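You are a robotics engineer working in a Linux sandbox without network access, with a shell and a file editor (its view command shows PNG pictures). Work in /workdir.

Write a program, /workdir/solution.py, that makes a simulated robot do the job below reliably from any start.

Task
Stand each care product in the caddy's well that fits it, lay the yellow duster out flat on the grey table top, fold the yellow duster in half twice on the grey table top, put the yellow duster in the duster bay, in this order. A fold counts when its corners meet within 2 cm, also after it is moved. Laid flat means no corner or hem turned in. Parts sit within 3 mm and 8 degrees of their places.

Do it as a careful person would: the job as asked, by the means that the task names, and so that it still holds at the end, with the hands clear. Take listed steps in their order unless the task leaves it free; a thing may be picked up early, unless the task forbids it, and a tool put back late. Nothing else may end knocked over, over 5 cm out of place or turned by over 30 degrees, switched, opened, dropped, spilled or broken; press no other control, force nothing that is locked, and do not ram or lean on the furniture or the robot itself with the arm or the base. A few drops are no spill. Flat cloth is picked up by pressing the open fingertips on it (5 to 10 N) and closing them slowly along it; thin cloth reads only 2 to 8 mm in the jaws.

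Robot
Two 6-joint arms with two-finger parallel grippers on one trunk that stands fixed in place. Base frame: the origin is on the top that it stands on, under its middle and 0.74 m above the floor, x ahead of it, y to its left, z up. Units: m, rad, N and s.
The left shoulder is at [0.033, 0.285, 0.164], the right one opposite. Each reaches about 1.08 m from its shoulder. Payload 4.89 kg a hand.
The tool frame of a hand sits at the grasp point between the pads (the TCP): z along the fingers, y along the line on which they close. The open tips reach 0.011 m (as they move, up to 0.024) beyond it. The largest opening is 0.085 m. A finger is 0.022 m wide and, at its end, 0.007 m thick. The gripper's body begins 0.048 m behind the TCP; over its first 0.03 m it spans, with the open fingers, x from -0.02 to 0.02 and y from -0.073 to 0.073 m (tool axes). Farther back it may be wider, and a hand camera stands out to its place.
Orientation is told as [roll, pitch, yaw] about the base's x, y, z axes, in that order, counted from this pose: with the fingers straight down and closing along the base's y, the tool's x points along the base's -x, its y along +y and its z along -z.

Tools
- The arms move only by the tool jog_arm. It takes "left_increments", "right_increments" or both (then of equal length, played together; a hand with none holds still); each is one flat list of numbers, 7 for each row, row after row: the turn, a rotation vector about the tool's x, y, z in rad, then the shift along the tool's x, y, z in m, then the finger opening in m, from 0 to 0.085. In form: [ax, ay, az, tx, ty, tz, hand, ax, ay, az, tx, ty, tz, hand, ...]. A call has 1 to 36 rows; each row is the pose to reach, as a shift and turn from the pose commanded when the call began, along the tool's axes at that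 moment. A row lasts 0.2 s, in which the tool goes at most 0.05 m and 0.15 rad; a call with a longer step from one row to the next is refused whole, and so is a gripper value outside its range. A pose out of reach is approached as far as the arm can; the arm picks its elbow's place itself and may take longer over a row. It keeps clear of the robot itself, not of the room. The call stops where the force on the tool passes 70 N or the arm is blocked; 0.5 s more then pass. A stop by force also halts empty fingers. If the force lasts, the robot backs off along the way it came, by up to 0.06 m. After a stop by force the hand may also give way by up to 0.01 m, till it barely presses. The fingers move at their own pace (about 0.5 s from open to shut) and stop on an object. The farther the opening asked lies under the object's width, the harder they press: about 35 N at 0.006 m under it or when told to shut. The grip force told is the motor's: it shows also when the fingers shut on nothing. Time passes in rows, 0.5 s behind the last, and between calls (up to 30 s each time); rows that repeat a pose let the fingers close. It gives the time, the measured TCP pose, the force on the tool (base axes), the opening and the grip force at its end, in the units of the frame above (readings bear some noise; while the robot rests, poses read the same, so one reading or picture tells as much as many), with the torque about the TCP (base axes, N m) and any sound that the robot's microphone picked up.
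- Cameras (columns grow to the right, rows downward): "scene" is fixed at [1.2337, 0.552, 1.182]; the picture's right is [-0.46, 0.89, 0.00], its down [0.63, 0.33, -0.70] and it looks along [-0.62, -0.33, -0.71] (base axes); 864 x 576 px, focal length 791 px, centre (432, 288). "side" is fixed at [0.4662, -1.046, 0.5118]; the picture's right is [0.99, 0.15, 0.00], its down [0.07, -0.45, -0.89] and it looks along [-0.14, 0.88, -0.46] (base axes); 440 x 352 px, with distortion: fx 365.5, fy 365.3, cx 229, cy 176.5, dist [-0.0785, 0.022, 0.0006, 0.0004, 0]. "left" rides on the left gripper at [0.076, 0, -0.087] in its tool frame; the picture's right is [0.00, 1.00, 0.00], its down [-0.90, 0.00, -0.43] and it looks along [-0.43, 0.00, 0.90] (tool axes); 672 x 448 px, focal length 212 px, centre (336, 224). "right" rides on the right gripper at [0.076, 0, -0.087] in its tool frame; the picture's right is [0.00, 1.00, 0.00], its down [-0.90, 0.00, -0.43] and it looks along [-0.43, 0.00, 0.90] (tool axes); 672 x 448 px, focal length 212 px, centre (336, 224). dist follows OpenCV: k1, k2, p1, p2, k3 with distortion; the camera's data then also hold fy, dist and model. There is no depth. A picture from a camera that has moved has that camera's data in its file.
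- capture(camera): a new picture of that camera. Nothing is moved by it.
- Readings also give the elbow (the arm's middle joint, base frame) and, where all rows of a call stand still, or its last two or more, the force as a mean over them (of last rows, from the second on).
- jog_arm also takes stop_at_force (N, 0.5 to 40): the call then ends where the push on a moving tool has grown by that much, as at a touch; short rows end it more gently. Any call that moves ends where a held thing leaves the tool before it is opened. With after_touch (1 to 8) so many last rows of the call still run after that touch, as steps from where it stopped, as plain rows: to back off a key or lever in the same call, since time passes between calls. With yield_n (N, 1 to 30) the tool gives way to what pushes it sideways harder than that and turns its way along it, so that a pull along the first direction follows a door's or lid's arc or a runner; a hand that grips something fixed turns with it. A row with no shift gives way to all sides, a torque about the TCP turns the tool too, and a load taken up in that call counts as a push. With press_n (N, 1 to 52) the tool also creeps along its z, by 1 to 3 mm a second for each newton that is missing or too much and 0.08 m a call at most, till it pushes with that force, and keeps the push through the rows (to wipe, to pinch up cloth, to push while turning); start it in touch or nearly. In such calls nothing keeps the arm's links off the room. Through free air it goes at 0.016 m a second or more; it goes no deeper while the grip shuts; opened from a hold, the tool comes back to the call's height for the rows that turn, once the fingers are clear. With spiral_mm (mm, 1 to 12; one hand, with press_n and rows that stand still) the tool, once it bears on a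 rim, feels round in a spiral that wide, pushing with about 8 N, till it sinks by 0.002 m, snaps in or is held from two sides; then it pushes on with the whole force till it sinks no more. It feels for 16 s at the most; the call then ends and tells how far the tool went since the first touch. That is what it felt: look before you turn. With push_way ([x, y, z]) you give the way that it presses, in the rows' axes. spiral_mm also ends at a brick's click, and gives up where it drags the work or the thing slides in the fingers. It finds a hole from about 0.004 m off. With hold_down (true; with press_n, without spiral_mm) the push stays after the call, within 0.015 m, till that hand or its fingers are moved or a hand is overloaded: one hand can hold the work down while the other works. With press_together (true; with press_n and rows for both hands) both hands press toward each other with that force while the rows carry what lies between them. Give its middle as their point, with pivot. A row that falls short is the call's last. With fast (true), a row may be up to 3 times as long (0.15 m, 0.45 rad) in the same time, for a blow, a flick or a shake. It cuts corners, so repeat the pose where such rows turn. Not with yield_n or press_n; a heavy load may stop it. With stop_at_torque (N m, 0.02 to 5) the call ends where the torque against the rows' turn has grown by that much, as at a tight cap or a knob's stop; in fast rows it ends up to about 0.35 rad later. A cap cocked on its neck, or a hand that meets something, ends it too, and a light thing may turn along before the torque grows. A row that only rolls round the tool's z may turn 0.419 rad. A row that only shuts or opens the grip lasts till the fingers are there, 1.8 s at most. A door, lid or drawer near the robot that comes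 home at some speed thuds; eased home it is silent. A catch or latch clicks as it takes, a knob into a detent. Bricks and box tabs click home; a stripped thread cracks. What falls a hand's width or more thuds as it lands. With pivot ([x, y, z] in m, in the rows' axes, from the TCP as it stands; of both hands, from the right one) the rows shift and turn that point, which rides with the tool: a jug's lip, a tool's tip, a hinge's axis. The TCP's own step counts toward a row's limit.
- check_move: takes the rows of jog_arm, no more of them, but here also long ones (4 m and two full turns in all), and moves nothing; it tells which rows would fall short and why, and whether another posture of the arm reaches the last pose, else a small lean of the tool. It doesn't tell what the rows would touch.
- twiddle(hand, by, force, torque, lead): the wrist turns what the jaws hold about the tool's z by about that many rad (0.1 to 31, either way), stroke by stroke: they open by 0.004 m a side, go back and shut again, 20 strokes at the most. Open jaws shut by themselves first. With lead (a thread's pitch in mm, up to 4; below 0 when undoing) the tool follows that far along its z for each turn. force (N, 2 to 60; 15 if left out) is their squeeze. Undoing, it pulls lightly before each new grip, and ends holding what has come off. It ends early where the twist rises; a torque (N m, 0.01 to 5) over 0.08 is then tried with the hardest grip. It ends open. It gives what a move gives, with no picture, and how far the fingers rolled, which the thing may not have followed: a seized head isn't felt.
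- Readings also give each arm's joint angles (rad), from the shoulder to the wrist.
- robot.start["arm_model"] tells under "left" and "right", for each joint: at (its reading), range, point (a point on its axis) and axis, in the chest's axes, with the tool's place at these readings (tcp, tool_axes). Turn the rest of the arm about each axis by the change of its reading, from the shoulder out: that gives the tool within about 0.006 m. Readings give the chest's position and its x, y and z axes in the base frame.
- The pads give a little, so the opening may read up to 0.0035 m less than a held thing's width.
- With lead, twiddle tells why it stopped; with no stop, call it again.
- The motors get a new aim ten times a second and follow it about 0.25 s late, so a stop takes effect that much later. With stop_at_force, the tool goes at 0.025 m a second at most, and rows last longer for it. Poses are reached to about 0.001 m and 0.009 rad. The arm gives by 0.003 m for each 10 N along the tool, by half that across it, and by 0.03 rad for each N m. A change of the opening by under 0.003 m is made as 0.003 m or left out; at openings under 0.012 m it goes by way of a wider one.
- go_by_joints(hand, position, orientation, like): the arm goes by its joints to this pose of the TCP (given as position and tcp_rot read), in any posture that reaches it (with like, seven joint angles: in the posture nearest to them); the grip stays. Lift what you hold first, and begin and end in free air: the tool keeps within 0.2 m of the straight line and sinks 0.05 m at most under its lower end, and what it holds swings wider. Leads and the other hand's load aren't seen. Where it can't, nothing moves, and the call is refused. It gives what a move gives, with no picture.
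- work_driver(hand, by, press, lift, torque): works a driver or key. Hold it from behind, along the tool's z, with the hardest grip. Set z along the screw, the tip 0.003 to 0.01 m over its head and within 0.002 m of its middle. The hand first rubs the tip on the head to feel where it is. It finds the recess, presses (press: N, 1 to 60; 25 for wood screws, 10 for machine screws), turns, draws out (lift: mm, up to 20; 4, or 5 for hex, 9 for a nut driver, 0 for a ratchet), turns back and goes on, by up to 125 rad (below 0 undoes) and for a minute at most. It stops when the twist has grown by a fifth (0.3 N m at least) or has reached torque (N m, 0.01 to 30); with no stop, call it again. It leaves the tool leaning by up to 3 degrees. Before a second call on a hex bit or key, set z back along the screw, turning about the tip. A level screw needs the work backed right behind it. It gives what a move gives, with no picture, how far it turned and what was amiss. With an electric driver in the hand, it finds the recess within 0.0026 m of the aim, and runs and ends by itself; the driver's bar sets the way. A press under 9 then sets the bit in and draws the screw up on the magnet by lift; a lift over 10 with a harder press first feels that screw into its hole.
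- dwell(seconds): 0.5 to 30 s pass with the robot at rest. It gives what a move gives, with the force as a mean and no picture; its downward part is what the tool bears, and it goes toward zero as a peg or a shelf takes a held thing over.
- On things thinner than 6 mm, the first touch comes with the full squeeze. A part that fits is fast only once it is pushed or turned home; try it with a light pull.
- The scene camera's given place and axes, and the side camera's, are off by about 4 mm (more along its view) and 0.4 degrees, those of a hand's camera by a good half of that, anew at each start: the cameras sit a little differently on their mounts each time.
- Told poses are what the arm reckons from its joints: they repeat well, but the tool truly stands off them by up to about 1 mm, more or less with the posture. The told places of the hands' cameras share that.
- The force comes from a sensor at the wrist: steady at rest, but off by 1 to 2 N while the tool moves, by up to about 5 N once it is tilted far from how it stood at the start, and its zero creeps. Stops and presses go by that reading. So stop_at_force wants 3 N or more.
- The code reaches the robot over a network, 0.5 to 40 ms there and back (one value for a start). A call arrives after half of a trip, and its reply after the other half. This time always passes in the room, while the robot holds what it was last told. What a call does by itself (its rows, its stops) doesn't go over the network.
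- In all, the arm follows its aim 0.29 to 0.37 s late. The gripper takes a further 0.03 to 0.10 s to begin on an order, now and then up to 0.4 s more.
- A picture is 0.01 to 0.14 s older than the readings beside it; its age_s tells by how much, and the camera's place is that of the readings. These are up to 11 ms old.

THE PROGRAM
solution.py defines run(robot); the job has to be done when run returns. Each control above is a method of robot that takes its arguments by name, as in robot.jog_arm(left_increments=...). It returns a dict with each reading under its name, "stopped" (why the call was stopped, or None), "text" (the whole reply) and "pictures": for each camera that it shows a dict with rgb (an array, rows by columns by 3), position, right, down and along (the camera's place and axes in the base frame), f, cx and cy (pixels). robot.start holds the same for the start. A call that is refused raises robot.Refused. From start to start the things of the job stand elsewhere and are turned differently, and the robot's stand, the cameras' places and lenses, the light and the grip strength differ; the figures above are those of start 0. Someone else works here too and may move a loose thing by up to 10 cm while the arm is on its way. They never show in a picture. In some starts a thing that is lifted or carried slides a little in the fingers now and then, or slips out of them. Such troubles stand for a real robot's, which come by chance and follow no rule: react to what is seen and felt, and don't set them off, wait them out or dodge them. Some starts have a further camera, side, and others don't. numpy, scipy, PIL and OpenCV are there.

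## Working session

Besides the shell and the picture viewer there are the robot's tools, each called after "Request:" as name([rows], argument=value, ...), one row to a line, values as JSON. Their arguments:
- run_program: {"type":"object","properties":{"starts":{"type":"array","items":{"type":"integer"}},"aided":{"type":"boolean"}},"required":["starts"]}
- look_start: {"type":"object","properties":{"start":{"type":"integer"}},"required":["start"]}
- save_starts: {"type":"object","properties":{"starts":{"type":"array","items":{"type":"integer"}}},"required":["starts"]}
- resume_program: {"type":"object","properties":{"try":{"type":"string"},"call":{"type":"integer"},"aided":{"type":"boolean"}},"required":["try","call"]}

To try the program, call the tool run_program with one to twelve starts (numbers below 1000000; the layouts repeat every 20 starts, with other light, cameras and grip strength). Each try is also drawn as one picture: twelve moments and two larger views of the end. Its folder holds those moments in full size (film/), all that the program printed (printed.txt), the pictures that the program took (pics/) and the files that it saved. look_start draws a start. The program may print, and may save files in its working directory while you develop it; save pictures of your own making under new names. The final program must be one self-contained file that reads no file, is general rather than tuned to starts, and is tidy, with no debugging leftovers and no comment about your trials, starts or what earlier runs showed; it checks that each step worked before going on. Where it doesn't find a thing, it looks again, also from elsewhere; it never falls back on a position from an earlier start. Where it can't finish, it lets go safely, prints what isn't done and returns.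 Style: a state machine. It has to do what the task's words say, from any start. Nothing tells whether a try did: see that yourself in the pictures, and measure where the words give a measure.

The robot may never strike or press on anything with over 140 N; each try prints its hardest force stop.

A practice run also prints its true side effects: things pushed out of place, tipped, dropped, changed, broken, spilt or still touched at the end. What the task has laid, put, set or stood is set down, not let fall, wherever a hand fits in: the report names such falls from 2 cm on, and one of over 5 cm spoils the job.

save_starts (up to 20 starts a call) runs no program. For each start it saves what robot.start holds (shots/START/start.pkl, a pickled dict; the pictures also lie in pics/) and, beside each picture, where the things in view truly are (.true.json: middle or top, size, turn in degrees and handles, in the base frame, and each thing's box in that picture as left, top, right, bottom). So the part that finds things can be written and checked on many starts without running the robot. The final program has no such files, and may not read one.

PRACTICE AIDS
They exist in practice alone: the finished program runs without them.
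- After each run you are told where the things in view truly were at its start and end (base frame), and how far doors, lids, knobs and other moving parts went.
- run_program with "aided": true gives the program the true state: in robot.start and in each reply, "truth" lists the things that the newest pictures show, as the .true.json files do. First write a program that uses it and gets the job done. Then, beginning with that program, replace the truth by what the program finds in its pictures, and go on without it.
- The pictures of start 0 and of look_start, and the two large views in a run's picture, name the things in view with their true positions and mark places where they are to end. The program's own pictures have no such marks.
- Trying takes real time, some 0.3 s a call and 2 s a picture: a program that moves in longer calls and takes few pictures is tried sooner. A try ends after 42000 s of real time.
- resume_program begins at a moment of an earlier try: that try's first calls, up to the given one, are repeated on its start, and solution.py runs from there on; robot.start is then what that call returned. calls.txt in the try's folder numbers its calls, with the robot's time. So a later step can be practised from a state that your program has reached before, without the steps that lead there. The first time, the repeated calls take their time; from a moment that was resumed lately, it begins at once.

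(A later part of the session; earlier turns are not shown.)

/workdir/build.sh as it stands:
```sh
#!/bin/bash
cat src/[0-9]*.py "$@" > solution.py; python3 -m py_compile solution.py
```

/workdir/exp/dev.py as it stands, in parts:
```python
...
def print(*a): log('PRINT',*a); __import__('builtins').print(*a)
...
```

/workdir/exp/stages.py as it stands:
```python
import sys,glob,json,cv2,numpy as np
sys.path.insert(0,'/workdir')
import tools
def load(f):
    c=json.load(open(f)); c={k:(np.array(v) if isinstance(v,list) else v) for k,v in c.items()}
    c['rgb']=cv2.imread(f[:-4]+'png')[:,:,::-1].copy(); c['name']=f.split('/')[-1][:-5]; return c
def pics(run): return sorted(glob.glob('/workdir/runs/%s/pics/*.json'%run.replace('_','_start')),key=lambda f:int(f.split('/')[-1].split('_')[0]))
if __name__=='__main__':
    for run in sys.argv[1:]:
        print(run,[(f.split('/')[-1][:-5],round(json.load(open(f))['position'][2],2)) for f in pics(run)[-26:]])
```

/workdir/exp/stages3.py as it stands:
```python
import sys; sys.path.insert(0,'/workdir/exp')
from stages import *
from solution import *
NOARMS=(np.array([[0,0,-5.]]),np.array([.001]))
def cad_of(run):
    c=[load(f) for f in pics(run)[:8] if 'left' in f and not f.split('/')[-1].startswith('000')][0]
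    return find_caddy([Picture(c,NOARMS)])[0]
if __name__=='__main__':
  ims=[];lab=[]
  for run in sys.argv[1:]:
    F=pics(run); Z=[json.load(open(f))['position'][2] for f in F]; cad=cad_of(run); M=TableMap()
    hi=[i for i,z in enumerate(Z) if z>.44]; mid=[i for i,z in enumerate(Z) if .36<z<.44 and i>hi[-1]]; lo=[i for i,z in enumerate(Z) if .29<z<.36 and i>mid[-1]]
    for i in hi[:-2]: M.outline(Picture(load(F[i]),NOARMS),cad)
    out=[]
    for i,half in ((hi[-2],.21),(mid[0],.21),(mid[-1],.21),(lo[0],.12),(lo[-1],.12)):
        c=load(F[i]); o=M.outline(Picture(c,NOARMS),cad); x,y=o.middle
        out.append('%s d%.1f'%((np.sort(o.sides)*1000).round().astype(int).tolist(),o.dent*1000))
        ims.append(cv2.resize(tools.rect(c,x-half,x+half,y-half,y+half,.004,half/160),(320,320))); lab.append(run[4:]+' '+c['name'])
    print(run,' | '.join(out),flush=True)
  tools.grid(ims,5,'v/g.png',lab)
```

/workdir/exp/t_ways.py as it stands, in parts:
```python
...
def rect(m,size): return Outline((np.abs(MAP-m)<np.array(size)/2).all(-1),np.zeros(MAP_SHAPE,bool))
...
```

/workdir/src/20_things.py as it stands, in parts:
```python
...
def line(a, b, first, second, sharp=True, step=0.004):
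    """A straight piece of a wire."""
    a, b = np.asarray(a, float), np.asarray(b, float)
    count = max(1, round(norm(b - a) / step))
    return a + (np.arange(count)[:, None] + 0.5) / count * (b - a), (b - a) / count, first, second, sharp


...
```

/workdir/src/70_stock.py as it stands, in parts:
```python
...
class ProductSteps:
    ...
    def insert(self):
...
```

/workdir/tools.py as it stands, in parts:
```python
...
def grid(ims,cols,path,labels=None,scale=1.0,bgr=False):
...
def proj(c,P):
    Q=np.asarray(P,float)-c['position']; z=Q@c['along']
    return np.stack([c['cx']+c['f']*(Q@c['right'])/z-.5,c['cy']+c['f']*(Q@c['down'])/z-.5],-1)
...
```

```bash
cd /workdir && cat > exp/cadmove.py <<'E'
import sys; sys.path.insert(0,'/workdir/exp')
from stages3 import *
F=pics('087_1014'); ims=[];lab=[]
for f in F:
    if 'scene' in f or 'side' in f: continue
    c=load(f); uv=tools.proj(c,np.array([[.4,.32,.03]]))[0]
    if 20<uv[0]<650 and 20<uv[1]<400 and c['along'][2]<-.5:
        im=tools.rect(c,.2,.6,.26,.38,.034,.001); cv2.line(im,(52,0),(52,400),(0,255,0),1); ims.append(im); lab.append(c['name'])
print(len(ims)); tools.grid(ims,15,'v/g.png',lab)
E
python exp/cadmove.py
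```

```text
39
```

View /workdir/v/g.png

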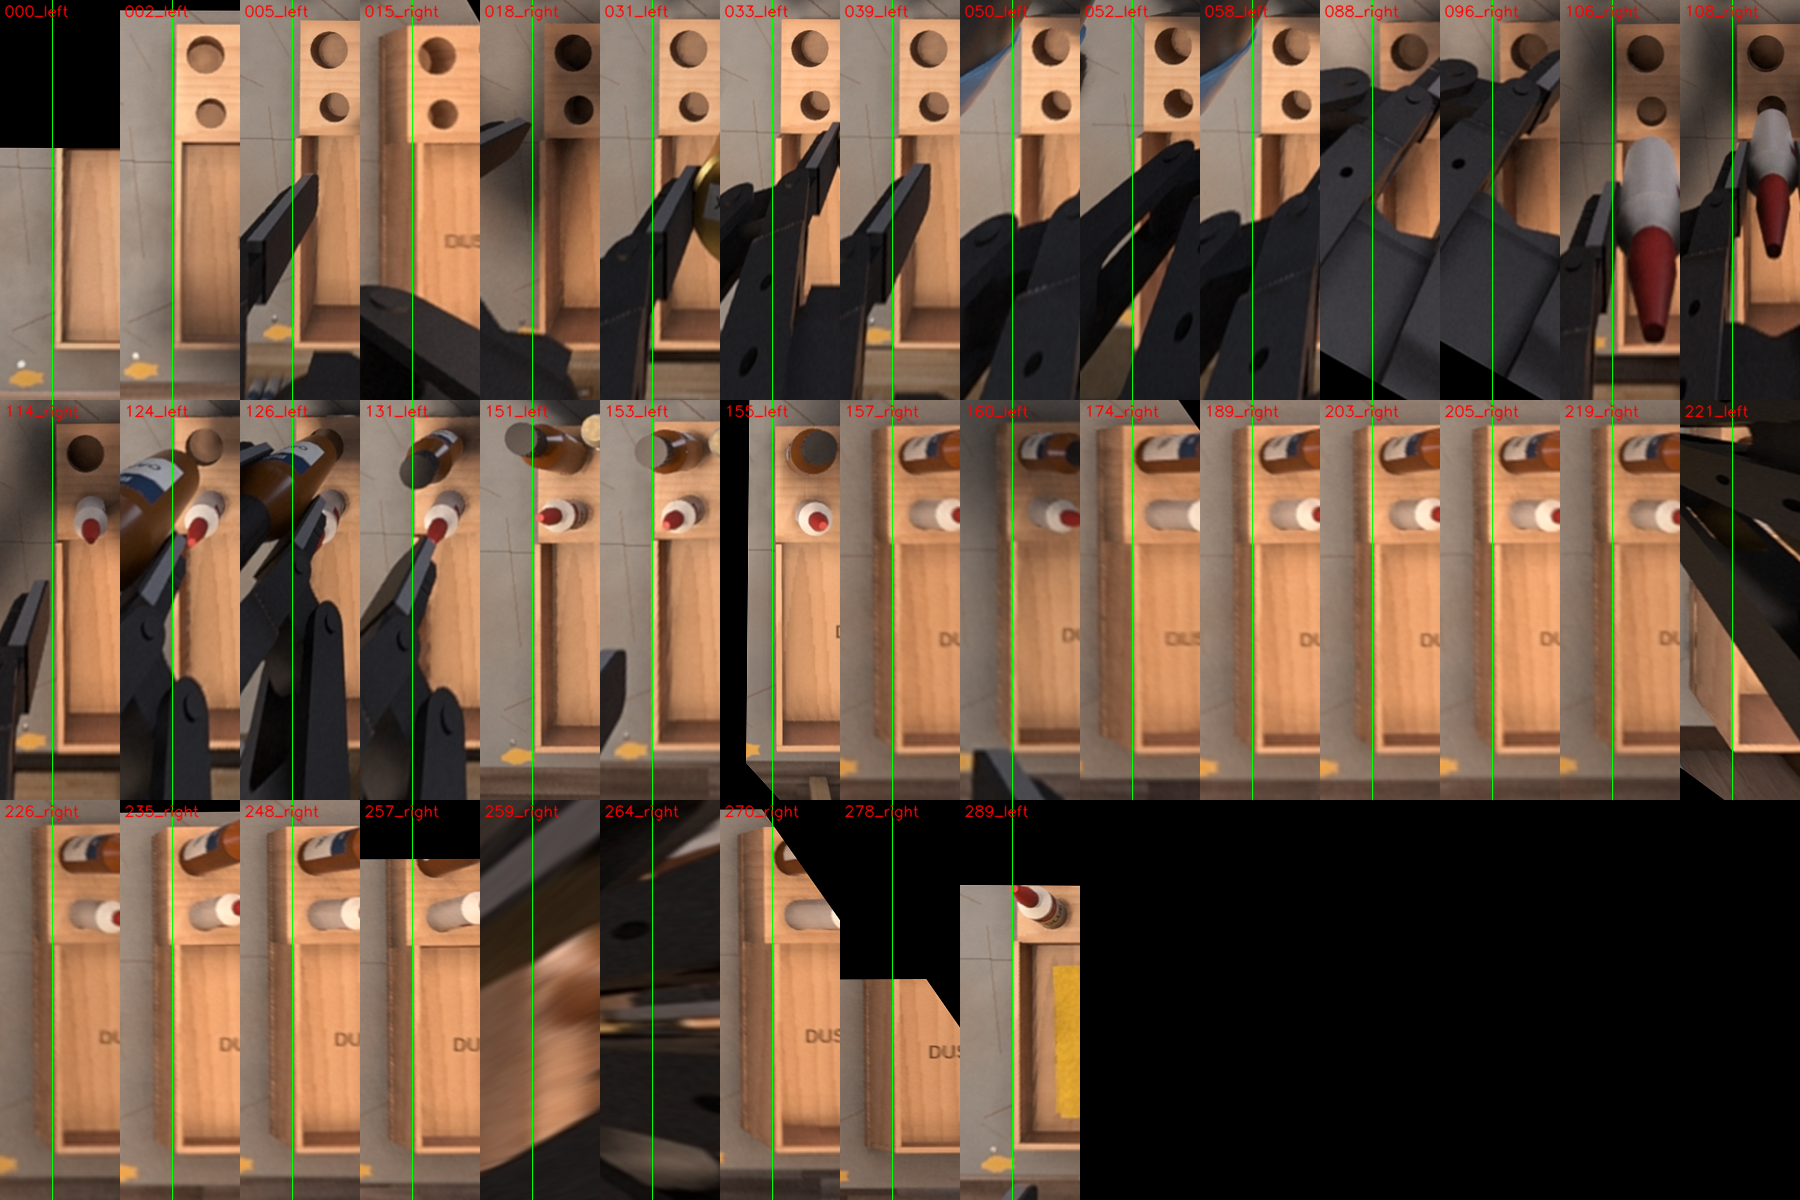

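```bash
cd /workdir && cat src/70_stock.py | sed -n 130,313p; grep -n "oak caddy" -r runs/087_start1014/*.txt | head -3; ls runs/087_start1014 runs/087_start1014/film
```

```text
        earlier = [] if product.upright else list(scene.recent)[-2:]
        picture = scene.see(hand)
        scene.review(picture)
        fitted = self.locate(product, earlier + [picture], rated_fallen if product.tilt > 1 else rated)
        if scene.missing:
            scene.find([picture])
            return State.CHOOSE
        pose = self.regripped(hand, fitted, transfer.pick)
        column = np.linspace(pose, hover, 4)
        elsewhere = norm(fitted.middle - product.middle) > 0.008 or fitted.axes[:, 2] @ product.axes[:, 2] < 0
        if elsewhere or hands.gap(hand, column, opening, scene.things(kind)).min() < -0.002:
            return State.CHOOSE

        self.tries[kind, "touched"] += 1
        if hands.move({hand: [moved(pose, z=hover[2] - 0.02), pose]}, stop_at_force=6):
            if hands.pose(hand)[2] > pose[2] + 0.004:
                scene.forget(kind)
                raise Trouble(f"the hand met something on its way to the {kind.name}")
        fitted = self.locate(fitted, [scene.see(hand)] + ([] if product.upright else [picture]))
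        if not fitted:
            raise Trouble(f"the {kind.name} is not between the fingers")
        error = self.regripped(hand, fitted, pose) - hands.pose(hand)
        if product.upright and (norm(error[:2]) > 0.002 or abs(error[3]) > 0.04):
            hands.go({hand: hands.aim[hand] + error * (1, 1, 0, 1, 0, 0)})

        hands.grip({hand: kind.width - SQUEEZE})
        self.grip = Grip.of(fitted, hands.pose(hand))
        self.grip.foot[1] = 0.0
        scene.forget(kind)
        hands.load[hand] = self.grip.balls
        if not self.holding():
            raise Trouble(f"the {kind.name} was not gripped")
        return State.CARRY

    def regripped(self, hand, product, pose):
        """The planned grip, moved to where the product turned out to be."""
        yaw = pose[3]
        if product.kind.square or not product.upright:
            yaw += wrap(product.yaw - yaw, math.pi / 2 if product.upright else math.pi)
        return grip_pose(product, yaw, self.transfer.lean)

    def holding(self):
        return self.grip is not None and -0.003 < self.hands.width(self.transfer.hand) - self.grip.kind.width < 0.004

    def go_holding(self, path):
        self.hands.go({self.transfer.hand: path})
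        if not self.holding():
            raise Trouble(f"the {self.grip.kind.name} has slipped")

    def carry(self):
        hands, scene, transfer = self.hands, self.scene, self.transfer
        hand, goal = transfer.hand, transfer.goal
        for_well = goal.upright and goal.origin[2] > 0
        lifted = moved(hands.aim[hand], (0, 0, LIFT + (0.0 if transfer.product.upright else 0.04)))
        over = moved(transfer.place, LIFT * UP)
        if goal.upright:
            over = self.grip.pose(at_height(goal.origin, 0.125 if for_well else LIFT), transfer.place[3])
        if self.grip.product(hands.aim[hand]).origin[2] < 0.07:
            self.go_holding(lifted)
        way = hands.route(hand, over, scene.things(), lowest=min(hands.aim[hand][2], over[2]))
        if way is None:
            hands.out_of_reach.append((hand, over))
            raise Trouble(f"no clear way for the {goal.kind.name}")
        self.go_holding(way)
        return State.INSERT if for_well else State.SET_DOWN

    def measure_grip(self):
        """See how the product sits in the fingers now; gives the picture and the product."""
        hand = self.transfer.hand
        picture, pose = self.scene.see(hand), self.hands.pose(hand)
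        met, product = fit_held(picture, self.grip.product(pose), self.scene.products())
        if met > 0.5:
            self.grip = Grip.of(product, pose)
        return picture, self.grip.product(pose)

    def aim_at(self, foot, yaw):
        """The aim that brings the held product upright onto this point, as the hand now reads."""
        hand = self.transfer.hand
        return self.hands.aim[hand] + self.grip.pose(foot, yaw) - self.hands.pose(hand)

    def insert(self):
        hands, scene, transfer = self.hands, self.scene, self.transfer
        hand, kind, yaw = transfer.hand, self.grip.kind, transfer.place[3]
        picture, held = self.measure_grip()
        scene.refit_caddy(picture, [held])
        if norm(scene.caddy.seat(kind).origin - transfer.goal.origin) > 0.006:
            return self.redirect([scene.caddy.seat(kind)])
        for _ in range(3):
            self.go_holding(self.aim_at(at_height(scene.caddy.seat(kind).origin, BLOCK_TOP + 0.028), yaw))
            picture, held = self.measure_grip()
            if not scene.refit_caddy(picture, [held]):
                raise Trouble("the wells do not show")
            if kind.square:
                yaw += wrap(scene.caddy.yaw - yaw, math.pi / 2)
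            home = self.aim_at(scene.caddy.seat(kind).origin, yaw)
            if self.lower_into_well(home):
                return self.let_go()
        raise Trouble(f"the {kind.name} does not go into its well")

    def lower_into_well(self, home):
        """Lower the product until it bears on something, feel for the well if that is the rim."""
        hands, hand = self.hands, self.transfer.hand
        down = (-UP @ tool_axes(home)).tolist()

        def height():
            if not self.holding():
                raise Trouble(f"the {self.grip.kind.name} has slipped")
            return hands.pose(hand)[2] - home[2]

        self.go_holding(moved(home, (0, 0, WELL_DEPTH + 0.014)))
        hands.move({hand: moved(home, (0, 0, -0.008))}, stop_at_force=8)
        if height() > 0.011:
            hands.play({hand: [hands.aim[hand]] * 2}, press_n=8, spiral_mm=3, push_way=down)
        if 0.005 < height() < 0.017:
            hands.play({hand: [hands.aim[hand]] * 5}, press_n=14, push_way=down)
        return height() < 0.012

    def set_down(self):
        hands, hand, goal = self.hands, self.transfer.hand, self.transfer.goal
        self.tries[goal.kind, "moved"] += 1
        home = self.transfer.place
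        if goal.upright:
            self.measure_grip()
            home = self.aim_at(goal.origin, home[3])
        self.go_holding(moved(home, (0, 0, 0.02)))
        hands.move({hand: moved(home, (0, 0, -0.012))}, stop_at_force=5)
        return self.let_go()

    def let_go(self):
        """Open the hand, draw it up, and see that the product stands where it was put."""
        hands, scene, hand, kind = self.hands, self.scene, self.transfer.hand, self.grip.kind
        product = self.grip.product(hands.pose(hand))
        in_well = scene.caddy.footprint(product.origin) < 0
        hands.grip({hand: min(OPEN, kind.width + PLACE_PLAY)})
        self.grip = hands.load[hand] = None
        stood = scene.caddy.seat(kind) if in_well else Product(kind, at_height(product.origin, 0.0), product.yaw)
        scene.note(stood if self.transfer.goal.upright else self.transfer.goal)
        hands.go({hand: moved(hands.aim[hand], (0, 0, 0.11))})
        picture = scene.see(hand)
        if in_well:
            scene.refit_caddy(picture)
        scene.review(picture)
        return State.CHOOSE

    def redirect(self, goals):
        """Give the held product another goal, the first of these that can be reached."""
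        for goal in goals:
            place = best_hold(self.hands, self.transfer.hand, goal, self.grip.lean, PLACE_PLAY, self.scene.things())
            if place:
                self.transfer = replace(self.transfer, goal=goal, place=place[1])
                return State.CARRY
        raise Trouble(f"no place for the {self.grip.kind.name}")

    def recover(self):
        """After trouble: stand a product that is still held on the table, or look for one that fell."""
        hands, scene = self.hands, self.scene
        if self.holding():
            held = self.grip.product(hands.pose(self.transfer.hand))
            return self.redirect(scene.free_spots(held) + [self.transfer.product])
        if self.grip:
            scene.last_seen[self.grip.kind] = hands.pose(self.transfer.hand)[:3]
            self.release_crooked(self.transfer.hand)
        self.grip, hands.load = None, dict.fromkeys(HANDS)
        hands.rise(0.17)
        scene.recent = deque(list(scene.recent)[-4:], maxlen=8)
        return State.CHOOSE if scene.table is not None else State.SURVEY

    def release_crooked(self, hand):
        """Set down and let go what sits in the fingers in some unplanned way."""
        hands = self.hands
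        if hands.width(hand) > hands.opening[hand] + 0.002 and hands.reading[f"{hand}_gripper_force"] > 5:
            hands.move({hand: moved(hands.aim[hand], z=0.01)}, stop_at_force=5)
            hands.grip({hand: min(OPEN, hands.width(hand) + 0.02)})

    def check_wells(self):
        """Look at the caddy aslant and see that each product stands in its well."""
        scene = self.scene
        self.tries["check"] += 1
        picture = scene.look_at(scene.caddy.to_base(0.05 * UP), 0.27, self.tries["check"])
        scene.refit_caddy(picture)
        scene.review(picture)
        return State.SEARCH if scene.missing and self.tries["check"] < 4 else State.INSPECT


runs/087_start1014:
calls.txt
film
film.png
pics
printed.txt
solution.py

runs/087_start1014/film:
00_0s.png
01_28s.png
02_50s.png
03_78s.png
04_116s.png
05_141s.png
06_181s.png
07_218s.png
08_280s.png
09_349s.png
10_417s.png
11_504s.png
```

```bash
cd /workdir && ./build.sh && cp solution.py old/solution_088.py && rm -rf old/src_088 && cp -r src old/src_088 && diff old/solution_087.py solution.py; awk 'length>120' solution.py | wc -l; python -c "import solution"
```

```text
1037a1038,1042
> def cloth_light(picture, points):
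>     """The logarithm of the brightness of folded cloth at these points."""
>     return np.log(sampled(picture.colour, picture.project(at_height(points, 0.01)))[..., :2].mean(-1) + 0.02)
> 
> 
1169,1170c1174
<         light = np.log(sampled(picture.colour, picture.project(at_height(points, 0.01)))[..., :2].mean(-1) + 0.02)
<         rise = np.clip(ndimage.gaussian_filter(light, (1.5, 1.2), order=(0, 1)), -0.012, 0.012)
---
>         rise = np.clip(ndimage.gaussian_filter(cloth_light(picture, points), (1.5, 1.2), order=(0, 1)), -0.012, 0.012)
1175a1180,1186
>     def turned_up(self, picture):
>         """Whether a sharp shadow on the cloth tells of a corner or a ridge that stands up."""
>         steps = np.arange(-0.18, 0.18, 0.002)
>         points = self.middle + spread_out(steps, steps)[:, :2]
>         creases = ndimage.gaussian_laplace(cloth_light(picture, points).reshape(len(steps), -1), 2)
>         return (creases.ravel()[self.distance(points) < -0.015] > 0.025).any()
> 
2142c2153
< SKEW = 0.016  # the sides of the folded duster differ by more than this where its layers have shifted
---
> SKEW, NOTCH = 0.016, 0.0095  # a stowed duster that is further off a square has shifted layers
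2241a2253,2255
>         picture = self.scene.recent[-1]
>         if self.folds and outline.turned_up(picture):
>             return False
2243,2244c2257,2258
<             stepped = State.NUDGE not in self.moves and outline.stepped(self.scene.recent[-1], -self.crease)
<             if stepped or np.ptp(outline.sides) > SKEW:
---
>             stepped = State.NUDGE not in self.moves and outline.stepped(picture, -self.crease)
>             if stepped or np.ptp(outline.sides) > SKEW or outline.dent > NOTCH:
2249,2250c2263,2267
<         """The sides by which the duster may be taken next, as their ends and the direction into the cloth."""
<         ways = [self.crease] if self.folds == 2 else across(np.outer((1, -1), self.crease))
---
>         """The sides by which the duster may be taken next, as their ends and the direction into the cloth.
> 
>         The first is best: the loose corners then pass along the outside of the curve into the bay, and stay taut.
>         """
>         ways = [self.crease] if self.folds == 2 else across(np.outer((-1, 1), self.crease))
2371c2388,2389
<         self.push([self.space.slides(*side, self.folds) for side in self.sides_to_take()], 0.0)
---
>         options = [self.space.slides(*side, self.folds) for side in self.sides_to_take()]
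>         self.push([(cost + 10 * rank, pinches) for rank, (cost, pinches) in enumerate(options)], 0.0)
0
```

Request:
run_program(starts=[1032,1033,1034,1035,1036,1037,1038,1039,1040,1041,1042,1043], aided=false)

```text
start 1032: the program ran to its end; ended at 892 s after 454 calls; force stops 0; side effects: none; picture: runs/088_start1032/film.png
truly, at the start (base frame, m): oak oil bottle middle [0.383, -0.061, 0.053], turned -118.0 degrees; touch-up paint pot middle [0.145, -0.306, 0.03], turned -52.0 degrees; wax brush middle [0.168, -0.218, 0.053], turned 121.0 degrees; scratch pen middle [0.302, -0.106, 0.038], turned 117.0 degrees; beeswax tin middle [0.432, -0.203, 0.022], turned -14.0 degrees; glue bottle middle [0.275, -0.05, 0.044], turned 140.0 degrees; wax filler stick middle [0.504, -0.038, 0.03], turned -3.0 degrees; yellow duster middle [0.374, 0.08, 0.017], its own corners [[0.412, -0.008, 0.001], [0.342, 0.078, 0.001], [0.371, 0.205, 0.001], [0.475, 0.038, 0.001]], 35% lying open; grey table top top [0.25, 0.1, 0.0], turned 90.0 degrees; duster bay top [0.442, 0.43, 0.006], turned 90.0 degrees; oak caddy middle [0.385, 0.43, 0.017], turned 90.0 degrees
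truly, at the end (base frame, m): oak oil bottle middle [0.251, 0.351, 0.059], turned 32.0 degrees; touch-up paint pot middle [0.144, -0.306, 0.03], turned -52.0 degrees; wax brush middle [0.244, 0.404, 0.059], turned -89.0 degrees; scratch pen middle [0.242, 0.449, 0.044], turned 119.0 degrees; beeswax tin middle [0.302, 0.43, 0.028], turned -13.0 degrees; glue bottle middle [0.311, 0.355, 0.05], turned 141.0 degrees; wax filler stick middle [0.312, 0.504, 0.036], turned 0.0 degrees; yellow duster middle [0.441, 0.429, 0.011], its own corners [[0.516, 0.349, 0.014], [0.512, 0.346, 0.015], [0.518, 0.35, 0.016], [0.515, 0.351, 0.012]], 26% lying open; grey table top top [0.25, 0.1, 0.0], turned 90.0 degrees; duster bay top [0.442, 0.43, 0.006], turned 90.0 degrees; oak caddy middle [0.385, 0.43, 0.017], turned 90.0 degrees
pick: the paint pot was not gripped
pick: the paint pot was not gripped
pick: the paint pot was not gripped
pick: the paint pot was not gripped
pick: the paint pot was not gripped
pick: the paint pot was not gripped
pick: the paint pot was not gripped
pick: the paint pot was not gripped
pick: the paint pot was not gripped
pick: the paint pot was not gripped
pick: the paint pot was not gripped
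pick: the paint pot was not gripped
pick: the paint pot was not gripped
pick: the paint pot was not gripped
pick: the paint pot was not gripped
pick: the paint pot was not gripped
Not done: the paint pot is not in its well

start 1033: the program ran to its end; ended at 494 s after 253 calls; force stops 0; side effects: none; picture: runs/088_start1033/film.png
truly, at the start (base frame, m): oak oil bottle middle [0.45, -0.144, 0.053], turned 63.0 degrees; touch-up paint pot middle [0.298, -0.186, 0.03], turned -7.0 degrees; wax brush middle [0.219, -0.37, 0.053], turned 121.0 degrees; scratch pen middle [0.227, -0.236, 0.038], turned 80.0 degrees; beeswax tin middle [0.449, -0.329, 0.022], turned 71.0 degrees; glue bottle middle [0.534, -0.36, 0.044], turned -49.0 degrees; wax filler stick middle [0.555, -0.307, 0.03], turned -142.0 degrees; yellow duster middle [0.356, 0.015, 0.018], its own corners [[0.384, -0.077, 0.001], [0.356, 0.025, 0.001], [0.381, 0.134, 0.001], [0.471, 0.012, 0.001]], 30% lying open; grey table top top [0.25, 0.0, 0.0], turned 90.0 degrees; duster bay top [0.442, 0.33, 0.006], turned 90.0 degrees; oak caddy middle [0.385, 0.33, 0.017], turned 90.0 degrees
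truly, at the end (base frame, m): oak oil bottle middle [0.253, 0.251, 0.059], turned 63.0 degrees; touch-up paint pot middle [0.255, 0.408, 0.036], turned -7.0 degrees; wax brush middle [0.244, 0.305, 0.059], turned 62.0 degrees; scratch pen middle [0.243, 0.35, 0.044], turned 66.0 degrees; beeswax tin middle [0.303, 0.332, 0.028], turned 57.0 degrees; glue bottle middle [0.313, 0.258, 0.05], turned 132.0 degrees; wax filler stick middle [0.312, 0.406, 0.036], turned -180.0 degrees; yellow duster middle [0.443, 0.337, 0.01], its own corners [[0.525, 0.259, 0.007], [0.524, 0.257, 0.007], [0.514, 0.249, 0.015], [0.51, 0.266, 0.014]], 26% lying open; grey table top top [0.25, 0.0, 0.0], turned 90.0 degrees; duster bay top [0.443, 0.333, 0.006], turned 91.0 degrees; oak caddy middle [0.386, 0.333, 0.017], turned 91.0 degrees
Done.

start 1034: the program ran to its end; ended at 477 s after 251 calls; force stops 0; side effects: none; picture: runs/088_start1034/film.png
truly, at the start (base frame, m): oak oil bottle middle [0.55, -0.243, 0.053], turned -20.0 degrees; touch-up paint pot middle [0.436, -0.305, 0.03], turned -174.0 degrees; wax brush middle [0.187, -0.215, 0.053], turned 101.0 degrees; scratch pen middle [0.191, -0.164, 0.038], turned 62.0 degrees; beeswax tin middle [0.256, -0.054, 0.022], turned -102.0 degrees; glue bottle middle [0.379, -0.175, 0.044], turned 144.0 degrees; wax filler stick middle [0.127, -0.174, 0.03], turned 41.0 degrees; yellow duster middle [0.322, 0.076, 0.021], its own corners [[0.367, 0.017, 0.001], [0.308, 0.087, 0.002], [0.308, 0.188, 0.002], [0.371, 0.034, 0.022]], 27% lying open; grey table top top [0.25, 0.1, 0.0], turned 90.0 degrees; duster bay top [0.442, 0.43, 0.006], turned 90.0 degrees; oak caddy middle [0.385, 0.43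, 0.017], turned 90.0 degrees
truly, at the end (base frame, m): oak oil bottle middle [0.251, 0.351, 0.059], turned 130.0 degrees; touch-up paint pot middle [0.254, 0.507, 0.036], turned -173.0 degrees; wax brush middle [0.244, 0.405, 0.059], turned -124.0 degrees; scratch pen middle [0.242, 0.45, 0.044], turned -14.0 degrees; beeswax tin middle [0.302, 0.43, 0.028], turned -102.0 degrees; glue bottle middle [0.311, 0.356, 0.05], turned 144.0 degrees; wax filler stick middle [0.314, 0.505, 0.036], turned -180.0 degrees; yellow duster middle [0.447, 0.435, 0.01], its own corners [[0.524, 0.354, 0.014], [0.524, 0.362, 0.009], [0.526, 0.357, 0.007], [0.524, 0.36, 0.015]], 25% lying open; grey table top top [0.25, 0.1, 0.0], turned 90.0 degrees; duster bay top [0.442, 0.43, 0.006], turned 90.0 degrees; oak caddy middle [0.385, 0.43, 0.017], turned 90.0 degrees
Done.

start 1035: the program ran to its end; ended at 544 s after 259 calls; force stops 0; side effects: none; picture: runs/088_start1035/film.png
truly, at the start (base frame, m): oak oil bottle middle [0.316, -0.141, 0.053], turned 62.0 degrees; touch-up paint pot middle [0.06, -0.239, 0.03], turned 119.0 degrees; wax brush middle [0.213, -0.249, 0.053], turned 72.0 degrees; scratch pen middle [0.329, -0.285, 0.038], turned 102.0 degrees; beeswax tin middle [0.445, -0.109, 0.022], turned 121.0 degrees; glue bottle middle [0.264, -0.274, 0.044], turned 101.0 degrees; wax filler stick middle [0.182, -0.196, 0.03], turned 135.0 degrees; yellow duster middle [0.383, 0.017, 0.018], its own corners [[0.452, -0.056, 0.001], [0.378, 0.03, 0.004], [0.347, 0.131, 0.001], [0.468, 0.006, 0.001]], 28% lying open; grey table top top [0.25, 0.0, 0.0], turned 90.0 degrees; duster bay top [0.442, 0.33, 0.006], turned 90.0 degrees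; oak caddy middle [0.385, 0.33, 0.017], turned 90.0 degrees
truly, at the end (base frame, m): oak oil bottle middle [0.251, 0.25, 0.059], turned 58.0 degrees; touch-up paint pot middle [0.254, 0.408, 0.036], turned -45.0 degrees; wax brush middle [0.243, 0.305, 0.059], turned 88.0 degrees; scratch pen middle [0.242, 0.349, 0.044], turned 148.0 degrees; beeswax tin middle [0.302, 0.33, 0.028], turned 107.0 degrees; glue bottle middle [0.311, 0.256, 0.05], turned -79.0 degrees; wax filler stick middle [0.313, 0.404, 0.036], turned 180.0 degrees; yellow duster middle [0.447, 0.334, 0.01], its own corners [[0.529, 0.258, 0.009], [0.524, 0.26, 0.01], [0.528, 0.26, 0.013], [0.527, 0.261, 0.007]], 26% lying open; grey table top top [0.25, 0.0, 0.0], turned 90.0 degrees; duster bay top [0.442, 0.33, 0.006], turned 90.0 degrees; oak caddy middle [0.385, 0.33, 0.017], turned 90.0 degrees
Done.

start 1036: the program ran to its end; ended at 542 s after 276 calls; force stops 0; side effects: none; picture: runs/088_start1036/film.png
truly, at the start (base frame, m): oak oil bottle middle [0.168, -0.282, 0.053], turned -76.0 degrees; touch-up paint pot middle [0.536, -0.166, 0.03], turned 78.0 degrees; wax brush middle [0.193, -0.218, 0.053], turned 53.0 degrees; scratch pen middle [0.253, -0.19, 0.038], turned 95.0 degrees; beeswax tin middle [0.468, -0.281, 0.022], turned -153.0 degrees; glue bottle middle [0.359, -0.309, 0.044], turned 138.0 degrees; wax filler stick middle [0.245, -0.041, 0.03], turned 121.0 degrees; yellow duster middle [0.318, 0.05, 0.017], its own corners [[0.357, -0.031, 0.001], [0.28, 0.048, 0.001], [0.311, 0.173, 0.001], [0.422, 0.023, 0.001]], 32% lying open; grey table top top [0.25, 0.1, 0.0], turned 90.0 degrees; duster bay top [0.442, 0.43, 0.006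], turned 90.0 degrees; oak caddy middle [0.385, 0.43, 0.017], turned 90.0 degrees
truly, at the end (base frame, m): oak oil bottle middle [0.251, 0.351, 0.059], turned -19.0 degrees; touch-up paint pot middle [0.254, 0.507, 0.036], turned 72.0 degrees; wax brush middle [0.244, 0.405, 0.059], turned -171.0 degrees; scratch pen middle [0.243, 0.45, 0.044], turned 65.0 degrees; beeswax tin middle [0.302, 0.43, 0.028], turned -152.0 degrees; glue bottle middle [0.311, 0.356, 0.05], turned 138.0 degrees; wax filler stick middle [0.312, 0.503, 0.036], turned 90.0 degrees; yellow duster middle [0.44, 0.423, 0.01], its own corners [[0.524, 0.352, 0.007], [0.524, 0.351, 0.009], [0.518, 0.345, 0.011], [0.517, 0.35, 0.022]], 26% lying open; grey table top top [0.25, 0.1, 0.0], turned 90.0 degrees; duster bay top [0.442, 0.43, 0.006], turned 90.0 degrees; oak caddy middle [0.385, 0.43, 0.017], turned 90.0 degrees
fold: stopped in row 20 (left hand): the held thing left the tool; the commanded pose is now the measured one
Done.

start 1037: the program ran to its end; ended at 893 s after 447 calls; force stops 0; side effects: none; picture: runs/088_start1037/film.png
truly, at the start (base frame, m): oak oil bottle middle [0.404, -0.33, 0.053], turned -87.0 degrees; touch-up paint pot middle [0.215, -0.389, 0.03], turned -76.0 degrees; wax brush middle [0.152, -0.204, 0.053], turned 125.0 degrees; scratch pen middle [0.376, -0.203, 0.038], turned 70.0 degrees; beeswax tin middle [0.445, -0.205, 0.022], turned 16.0 degrees; glue bottle middle [0.409, -0.469, 0.044], turned 17.0 degrees; wax filler stick middle [0.172, -0.139, 0.03], turned -110.0 degrees; yellow duster middle [0.323, 0.01, 0.017], its own corners [[0.375, -0.073, 0.001], [0.291, 0.004, 0.001], [0.298, 0.139, 0.001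], [0.417, -0.016, 0.001]], 31% lying open; duster bay top [0.442, 0.33, 0.006], turned 90.0 degrees; oak caddy middle [0.385, 0.33, 0.017], turned 90.0 degrees
truly, at the end (base frame, m): oak oil bottle middle [0.25, 0.25, 0.059], turned -81.0 degrees; touch-up paint pot middle [0.255, 0.408, 0.036], turned -110.0 degrees; wax brush middle [0.243, 0.305, 0.059], turned 140.0 degrees; scratch pen middle [0.242, 0.349, 0.044], turned 145.0 degrees; beeswax tin middle [0.302, 0.331, 0.028], turned -3.0 degrees; glue bottle middle [0.311, 0.256, 0.05], turned -163.0 degrees; wax filler stick middle [0.313, 0.404, 0.036], turned 180.0 degrees; yellow duster middle [0.447, 0.33, 0.01], its own corners [[0.527, 0.254, 0.008], [0.526, 0.253, 0.01], [0.53, 0.257, 0.011], [0.528, 0.257, 0.007]], 27% lying open; grey table top top [0.25, 0.0, 0.0], turned 90.0 degrees; duster bay top [0.442, 0.33, 0.006], turned 90.0 degrees; oak caddy middle [0.385, 0.33, 0.017], turned 90.0 degrees
Done.

start 1038: the program ran to its end; ended at 447 s after 232 calls; force stops 0; side effects: none; picture: runs/088_start1038/film.png
truly, at the start (base frame, m): oak oil bottle middle [0.455, -0.296, 0.053], turned 176.0 degrees; touch-up paint pot middle [0.52, -0.148, 0.03], turned 91.0 degrees; wax brush middle [0.386, -0.236, 0.053], turned 85.0 degrees; scratch pen middle [0.329, -0.204, 0.038], turned 87.0 degrees; beeswax tin middle [0.136, -0.256, 0.022], turned -92.0 degrees; glue bottle middle [0.525, -0.308, 0.044], turned -10.0 degrees; wax filler stick middle [0.375, -0.068, 0.03], turned 142.0 degrees; yellow duster middle [0.398, 0.078, 0.018], its own corners [[0.409, -0.013, 0.001], [0.384, 0.092, 0.001], [0.439, 0.183, 0.001], [0.5, 0.025, 0.003]], 33%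 lying open; grey table top top [0.25, 0.1, 0.0], turned 90.0 degrees; duster bay top [0.442, 0.43, 0.006], turned 90.0 degrees; oak caddy middle [0.385, 0.43, 0.017], turned 90.0 degrees
truly, at the end (base frame, m): oak oil bottle middle [0.251, 0.35, 0.059], turned 52.0 degrees; touch-up paint pot middle [0.254, 0.506, 0.036], turned 90.0 degrees; wax brush middle [0.243, 0.404, 0.059], turned -175.0 degrees; scratch pen middle [0.242, 0.449, 0.044], turned 71.0 degrees; beeswax tin middle [0.303, 0.43, 0.028], turned 161.0 degrees; glue bottle middle [0.31, 0.355, 0.05], turned -11.0 degrees; wax filler stick middle [0.312, 0.503, 0.036], turned -180.0 degrees; yellow duster middle [0.443, 0.427, 0.009], its own corners [[0.523, 0.358, 0.012], [0.521, 0.347, 0.007], [0.523, 0.346, 0.009], [0.515, 0.344, 0.012]], 27% lying open; grey table top top [0.25, 0.1, 0.0], turned 90.0 degrees; duster bay top [0.442, 0.43, 0.006], turned 90.0 degrees; oak caddy middle [0.385, 0.43, 0.017], turned 90.0 degrees
Done.

start 1039: the program ran to its end; ended at 587 s after 295 calls; force stops 0; side effects: none; picture: runs/088_start1039/film.png
truly, at the start (base frame, m): oak oil bottle middle [0.39, -0.302, 0.053], turned -90.0 degrees; touch-up paint pot middle [0.503, -0.133, 0.03], turned -31.0 degrees; wax brush middle [0.332, -0.246, 0.053], turned 77.0 degrees; scratch pen middle [0.276, -0.241, 0.038], turned 125.0 degrees; beeswax tin middle [0.123, -0.178, 0.022], turned 69.0 degrees; glue bottle middle [0.195, -0.288, 0.044], turned 85.0 degrees; wax filler stick middle [0.469, -0.42, 0.03], turned -134.0 degrees; yellow duster middle [0.408, -0.003, 0.016], its own corners [[0.422, -0.109, 0.001], [0.369, 0.0, 0.001], [0.432, 0.117, 0.001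], [0.494, -0.067, 0.001]], 32% lying open; grey table top top [0.25, 0.0, 0.0], turned 90.0 degrees; duster bay top [0.442, 0.33, 0.006], turned 90.0 degrees; oak caddy middle [0.385, 0.33, 0.017], turned 90.0 degrees
truly, at the end (base frame, m): oak oil bottle middle [0.251, 0.25, 0.059], turned -90.0 degrees; touch-up paint pot middle [0.254, 0.407, 0.036], turned -32.0 degrees; wax brush middle [0.242, 0.306, 0.059], turned 18.0 degrees; scratch pen middle [0.241, 0.349, 0.044], turned 62.0 degrees; beeswax tin middle [0.302, 0.33, 0.028], turned 54.0 degrees; glue bottle middle [0.311, 0.256, 0.05], turned 39.0 degrees; wax filler stick middle [0.312, 0.404, 0.036], turned -180.0 degrees; yellow duster middle [0.45, 0.331, 0.01], its own corners [[0.536, 0.266, 0.016], [0.528, 0.255, 0.007], [0.529, 0.255, 0.009], [0.531, 0.253, 0.015]], 26% lying open; grey table top top [0.25, 0.0, 0.0], turned 90.0 degrees; duster bay top [0.442, 0.33, 0.006], turned 90.0 degrees; oak caddy middle [0.385, 0.33, 0.017], turned 90.0 degrees
carry: stopped in row 2 (left hand): the held thing left the tool; the commanded pose is now the measured one
carry: stopped in row 3 (right hand): the held thing left the tool; the commanded pose is now the measured one
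insert: the left hand fell short
check_wells: stopped in row 3 (left hand): the arm was blocked (arm near the robot's body); the commanded pose is now the measured one
Done.

start 1040: the program ran to its end; ended at 526 s after 266 calls; force stops 0; side effects: none; picture: runs/088_start1040/film.png
truly, at the start (base frame, m): oak oil bottle middle [0.355, -0.363, 0.053], turned -158.0 degrees; touch-up paint pot middle [0.231, -0.355, 0.03], turned -159.0 degrees; wax brush middle [0.225, -0.197, 0.053], turned 57.0 degrees; scratch pen middle [0.351, -0.144, 0.038], turned 113.0 degrees; beeswax tin middle [0.482, -0.249, 0.022], turned -26.0 degrees; glue bottle middle [0.417, -0.144, 0.044], turned -76.0 degrees; wax filler stick middle [0.134, -0.262, 0.03], turned 102.0 degrees; yellow duster middle [0.344, 0.078, 0.017], its own corners [[0.361, -0.015, 0.001], [0.313, 0.087, 0.001], [0.383, 0.188, 0.001], [0.458, 0.049, 0.001]], 32% lying open; grey table top top [0.25, 0.05, 0.0], turned 90.0 degrees; duster bay top [0.442, 0.38, 0.006], turned 90.0 degrees; oak caddy middle [0.385, 0.38, 0.017], turned 90.0 degrees
truly, at the end (base frame, m): oak oil bottle middle [0.251, 0.3, 0.059], turned 171.0 degrees; touch-up paint pot middle [0.254, 0.458, 0.036], turned 125.0 degrees; wax brush middle [0.243, 0.354, 0.059], turned -64.0 degrees; scratch pen middle [0.243, 0.401, 0.044], turned 98.0 degrees; beeswax tin middle [0.302, 0.38, 0.028], turned -27.0 degrees; glue bottle middle [0.31, 0.306, 0.05], turned -77.0 degrees; wax filler stick middle [0.312, 0.453, 0.036], turned -90.0 degrees; yellow duster middle [0.445, 0.388, 0.01], its own corners [[0.52, 0.312, 0.025], [0.511, 0.32, 0.016], [0.524, 0.31, 0.007], [0.519, 0.315,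 0.025]], 27% lying open; grey table top top [0.25, 0.05, 0.0], turned 90.0 degrees; duster bay top [0.442, 0.38, 0.006], turned 90.0 degrees; oak caddy middle [0.385, 0.38, 0.017], turned 90.0 degrees
stow: the duster has been moved
Done.

start 1041: the program ran to its end; ended at 584 s after 285 calls; force stops 0; side effects: none; picture: runs/088_start1041/film.png
truly, at the start (base frame, m): oak oil bottle middle [0.281, -0.473, 0.053], turned -138.0 degrees; touch-up paint pot middle [0.498, -0.323, 0.03], turned 171.0 degrees; wax brush middle [0.267, -0.316, 0.053], turned 103.0 degrees; scratch pen middle [0.266, -0.375, 0.038], turned 127.0 degrees; beeswax tin middle [0.499, -0.442, 0.022], turned 138.0 degrees; glue bottle middle [0.426, -0.198, 0.044], turned 28.0 degrees; wax filler stick middle [0.312, -0.22, 0.03], turned -69.0 degrees; yellow duster middle [0.341, -0.062, 0.016], its own corners [[0.328, -0.17, 0.001], [0.311, -0.055, 0.001], [0.404, 0.032, 0.001], [0.418, -0.141, 0.001]], 30% lying open; grey table top top [0.25, -0.05, 0.0], turned 90.0 degrees; duster bay top [0.442, 0.28, 0.006], turned 90.0 degrees
truly, at the end (base frame, m): oak oil bottle middle [0.251, 0.199, 0.059], turned 147.0 degrees; touch-up paint pot middle [0.255, 0.357, 0.036], turned 64.0 degrees; wax brush middle [0.243, 0.255, 0.059], turned 132.0 degrees; scratch pen middle [0.242, 0.3, 0.044], turned -153.0 degrees; beeswax tin middle [0.304, 0.281, 0.028], turned -57.0 degrees; glue bottle middle [0.311, 0.207, 0.05], turned 29.0 degrees; wax filler stick middle [0.313, 0.355, 0.036], turned 0.0 degrees; yellow duster middle [0.446, 0.282, 0.01], its own corners [[0.527, 0.212, 0.007], [0.53, 0.209, 0.009], [0.526, 0.202, 0.009], [0.525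, 0.211, 0.012]], 27% lying open; grey table top top [0.25, -0.05, 0.0], turned 90.0 degrees; duster bay top [0.442, 0.281, 0.006], turned 90.0 degrees
carry: stopped in row 7 (left hand): the held thing left the tool; the commanded pose is now the measured one
pick: the scratch pen is not between the fingers
Done.

start 1042: the program ran to its end; ended at 468 s after 235 calls; force stops 0; side effects: none; picture: runs/088_start1042/film.png
truly, at the start (base frame, m): oak oil bottle middle [0.52, -0.145, 0.053], turned 140.0 degrees; touch-up paint pot middle [0.353, -0.387, 0.03], turned -45.0 degrees; wax brush middle [0.181, -0.35, 0.053], turned 73.0 degrees; scratch pen middle [0.292, -0.212, 0.038], turned 110.0 degrees; beeswax tin middle [0.474, -0.289, 0.022], turned -105.0 degrees; glue bottle middle [0.452, -0.472, 0.044], turned -3.0 degrees; wax filler stick middle [0.33, -0.12, 0.03], turned -78.0 degrees; yellow duster middle [0.399, -0.011, 0.019], its own corners [[0.429, -0.122, 0.001], [0.403, 0.028, 0.001], [0.437, 0.101, 0.001], [0.483, -0.059, 0.002]], 28% lying open; grey table top top [0.25, 0.0, 0.0], turned 90.0 degrees; duster bay top [0.442, 0.33, 0.006], turned 90.0 degrees; oak caddy middle [0.385, 0.33, 0.017], turned 90.0 degrees
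truly, at the end (base frame, m): oak oil bottle middle [0.25, 0.249, 0.059], turned 142.0 degrees; touch-up paint pot middle [0.254, 0.407, 0.036], turned -45.0 degrees; wax brush middle [0.242, 0.304, 0.059], turned 72.0 degrees; scratch pen middle [0.241, 0.349, 0.044], turned 95.0 degrees; beeswax tin middle [0.301, 0.331, 0.028], turned -119.0 degrees; glue bottle middle [0.31, 0.256, 0.05], turned 177.0 degrees; wax filler stick middle [0.312, 0.403, 0.036], turned -90.0 degrees; yellow duster middle [0.444, 0.337, 0.01], its own corners [[0.518, 0.255, 0.007], [0.519, 0.254, 0.009], [0.515, 0.251, 0.009], [0.517, 0.26, 0.012]], 27% lying open; grey table top top [0.25, 0.0, 0.0], turned 90.0 degrees; duster bay top [0.441, 0.33, 0.006], turned 90.0 degrees; oak caddy middle [0.384, 0.33, 0.017], turned 90.0 degrees
Done.

start 1043: the program ran to its end; ended at 637 s after 298 calls; force stops 0; side effects: none; picture: runs/088_start1043/film.png
truly, at the start (base frame, m): oak oil bottle middle [0.379, -0.195, 0.053], turned -4.0 degrees; touch-up paint pot middle [0.477, -0.459, 0.03], turned 64.0 degrees; wax brush middle [0.227, -0.355, 0.053], turned 108.0 degrees; scratch pen middle [0.273, -0.273, 0.038], turned 93.0 degrees; beeswax tin middle [0.149, -0.294, 0.022], turned 131.0 degrees; glue bottle middle [0.486, -0.157, 0.044], turned 122.0 degrees; wax filler stick middle [0.553, -0.228, 0.03], turned 60.0 degrees; yellow duster middle [0.306, 0.009, 0.018], its own corners [[0.319, -0.091, 0.001], [0.281, 0.02, 0.001], [0.327, 0.134, 0.001], [0.37, -0.049, 0.001]], 30% lying open; grey table top top [0.25, 0.0, 0.0], turned 90.0 degrees; duster bay top [0.442, 0.33, 0.006], turned 90.0 degrees; oak caddy middle [0.385, 0.33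, 0.017], turned 90.0 degrees
truly, at the end (base frame, m): oak oil bottle middle [0.25, 0.25, 0.059], turned -9.0 degrees; touch-up paint pot middle [0.252, 0.408, 0.036], turned 63.0 degrees; wax brush middle [0.241, 0.306, 0.059], turned 132.0 degrees; scratch pen middle [0.241, 0.35, 0.044], turned -42.0 degrees; beeswax tin middle [0.302, 0.331, 0.028], turned 76.0 degrees; glue bottle middle [0.31, 0.256, 0.05], turned 123.0 degrees; wax filler stick middle [0.31, 0.405, 0.036], turned 90.0 degrees; yellow duster middle [0.439, 0.331, 0.01], its own corners [[0.516, 0.258, 0.016], [0.516, 0.256, 0.009], [0.519, 0.253, 0.011], [0.512, 0.252, 0.011]], 26% lying open; grey table top top [0.25, 0.0, 0.0], turned 90.0 degrees; duster bay top [0.44, 0.331, 0.006], turned 90.0 degrees; oak caddy middle [0.383, 0.331, 0.017], turned 90.0 degrees
carry: stopped in row 13 (left hand): the held thing left the tool; the commanded pose is now the measured one
Done.
```

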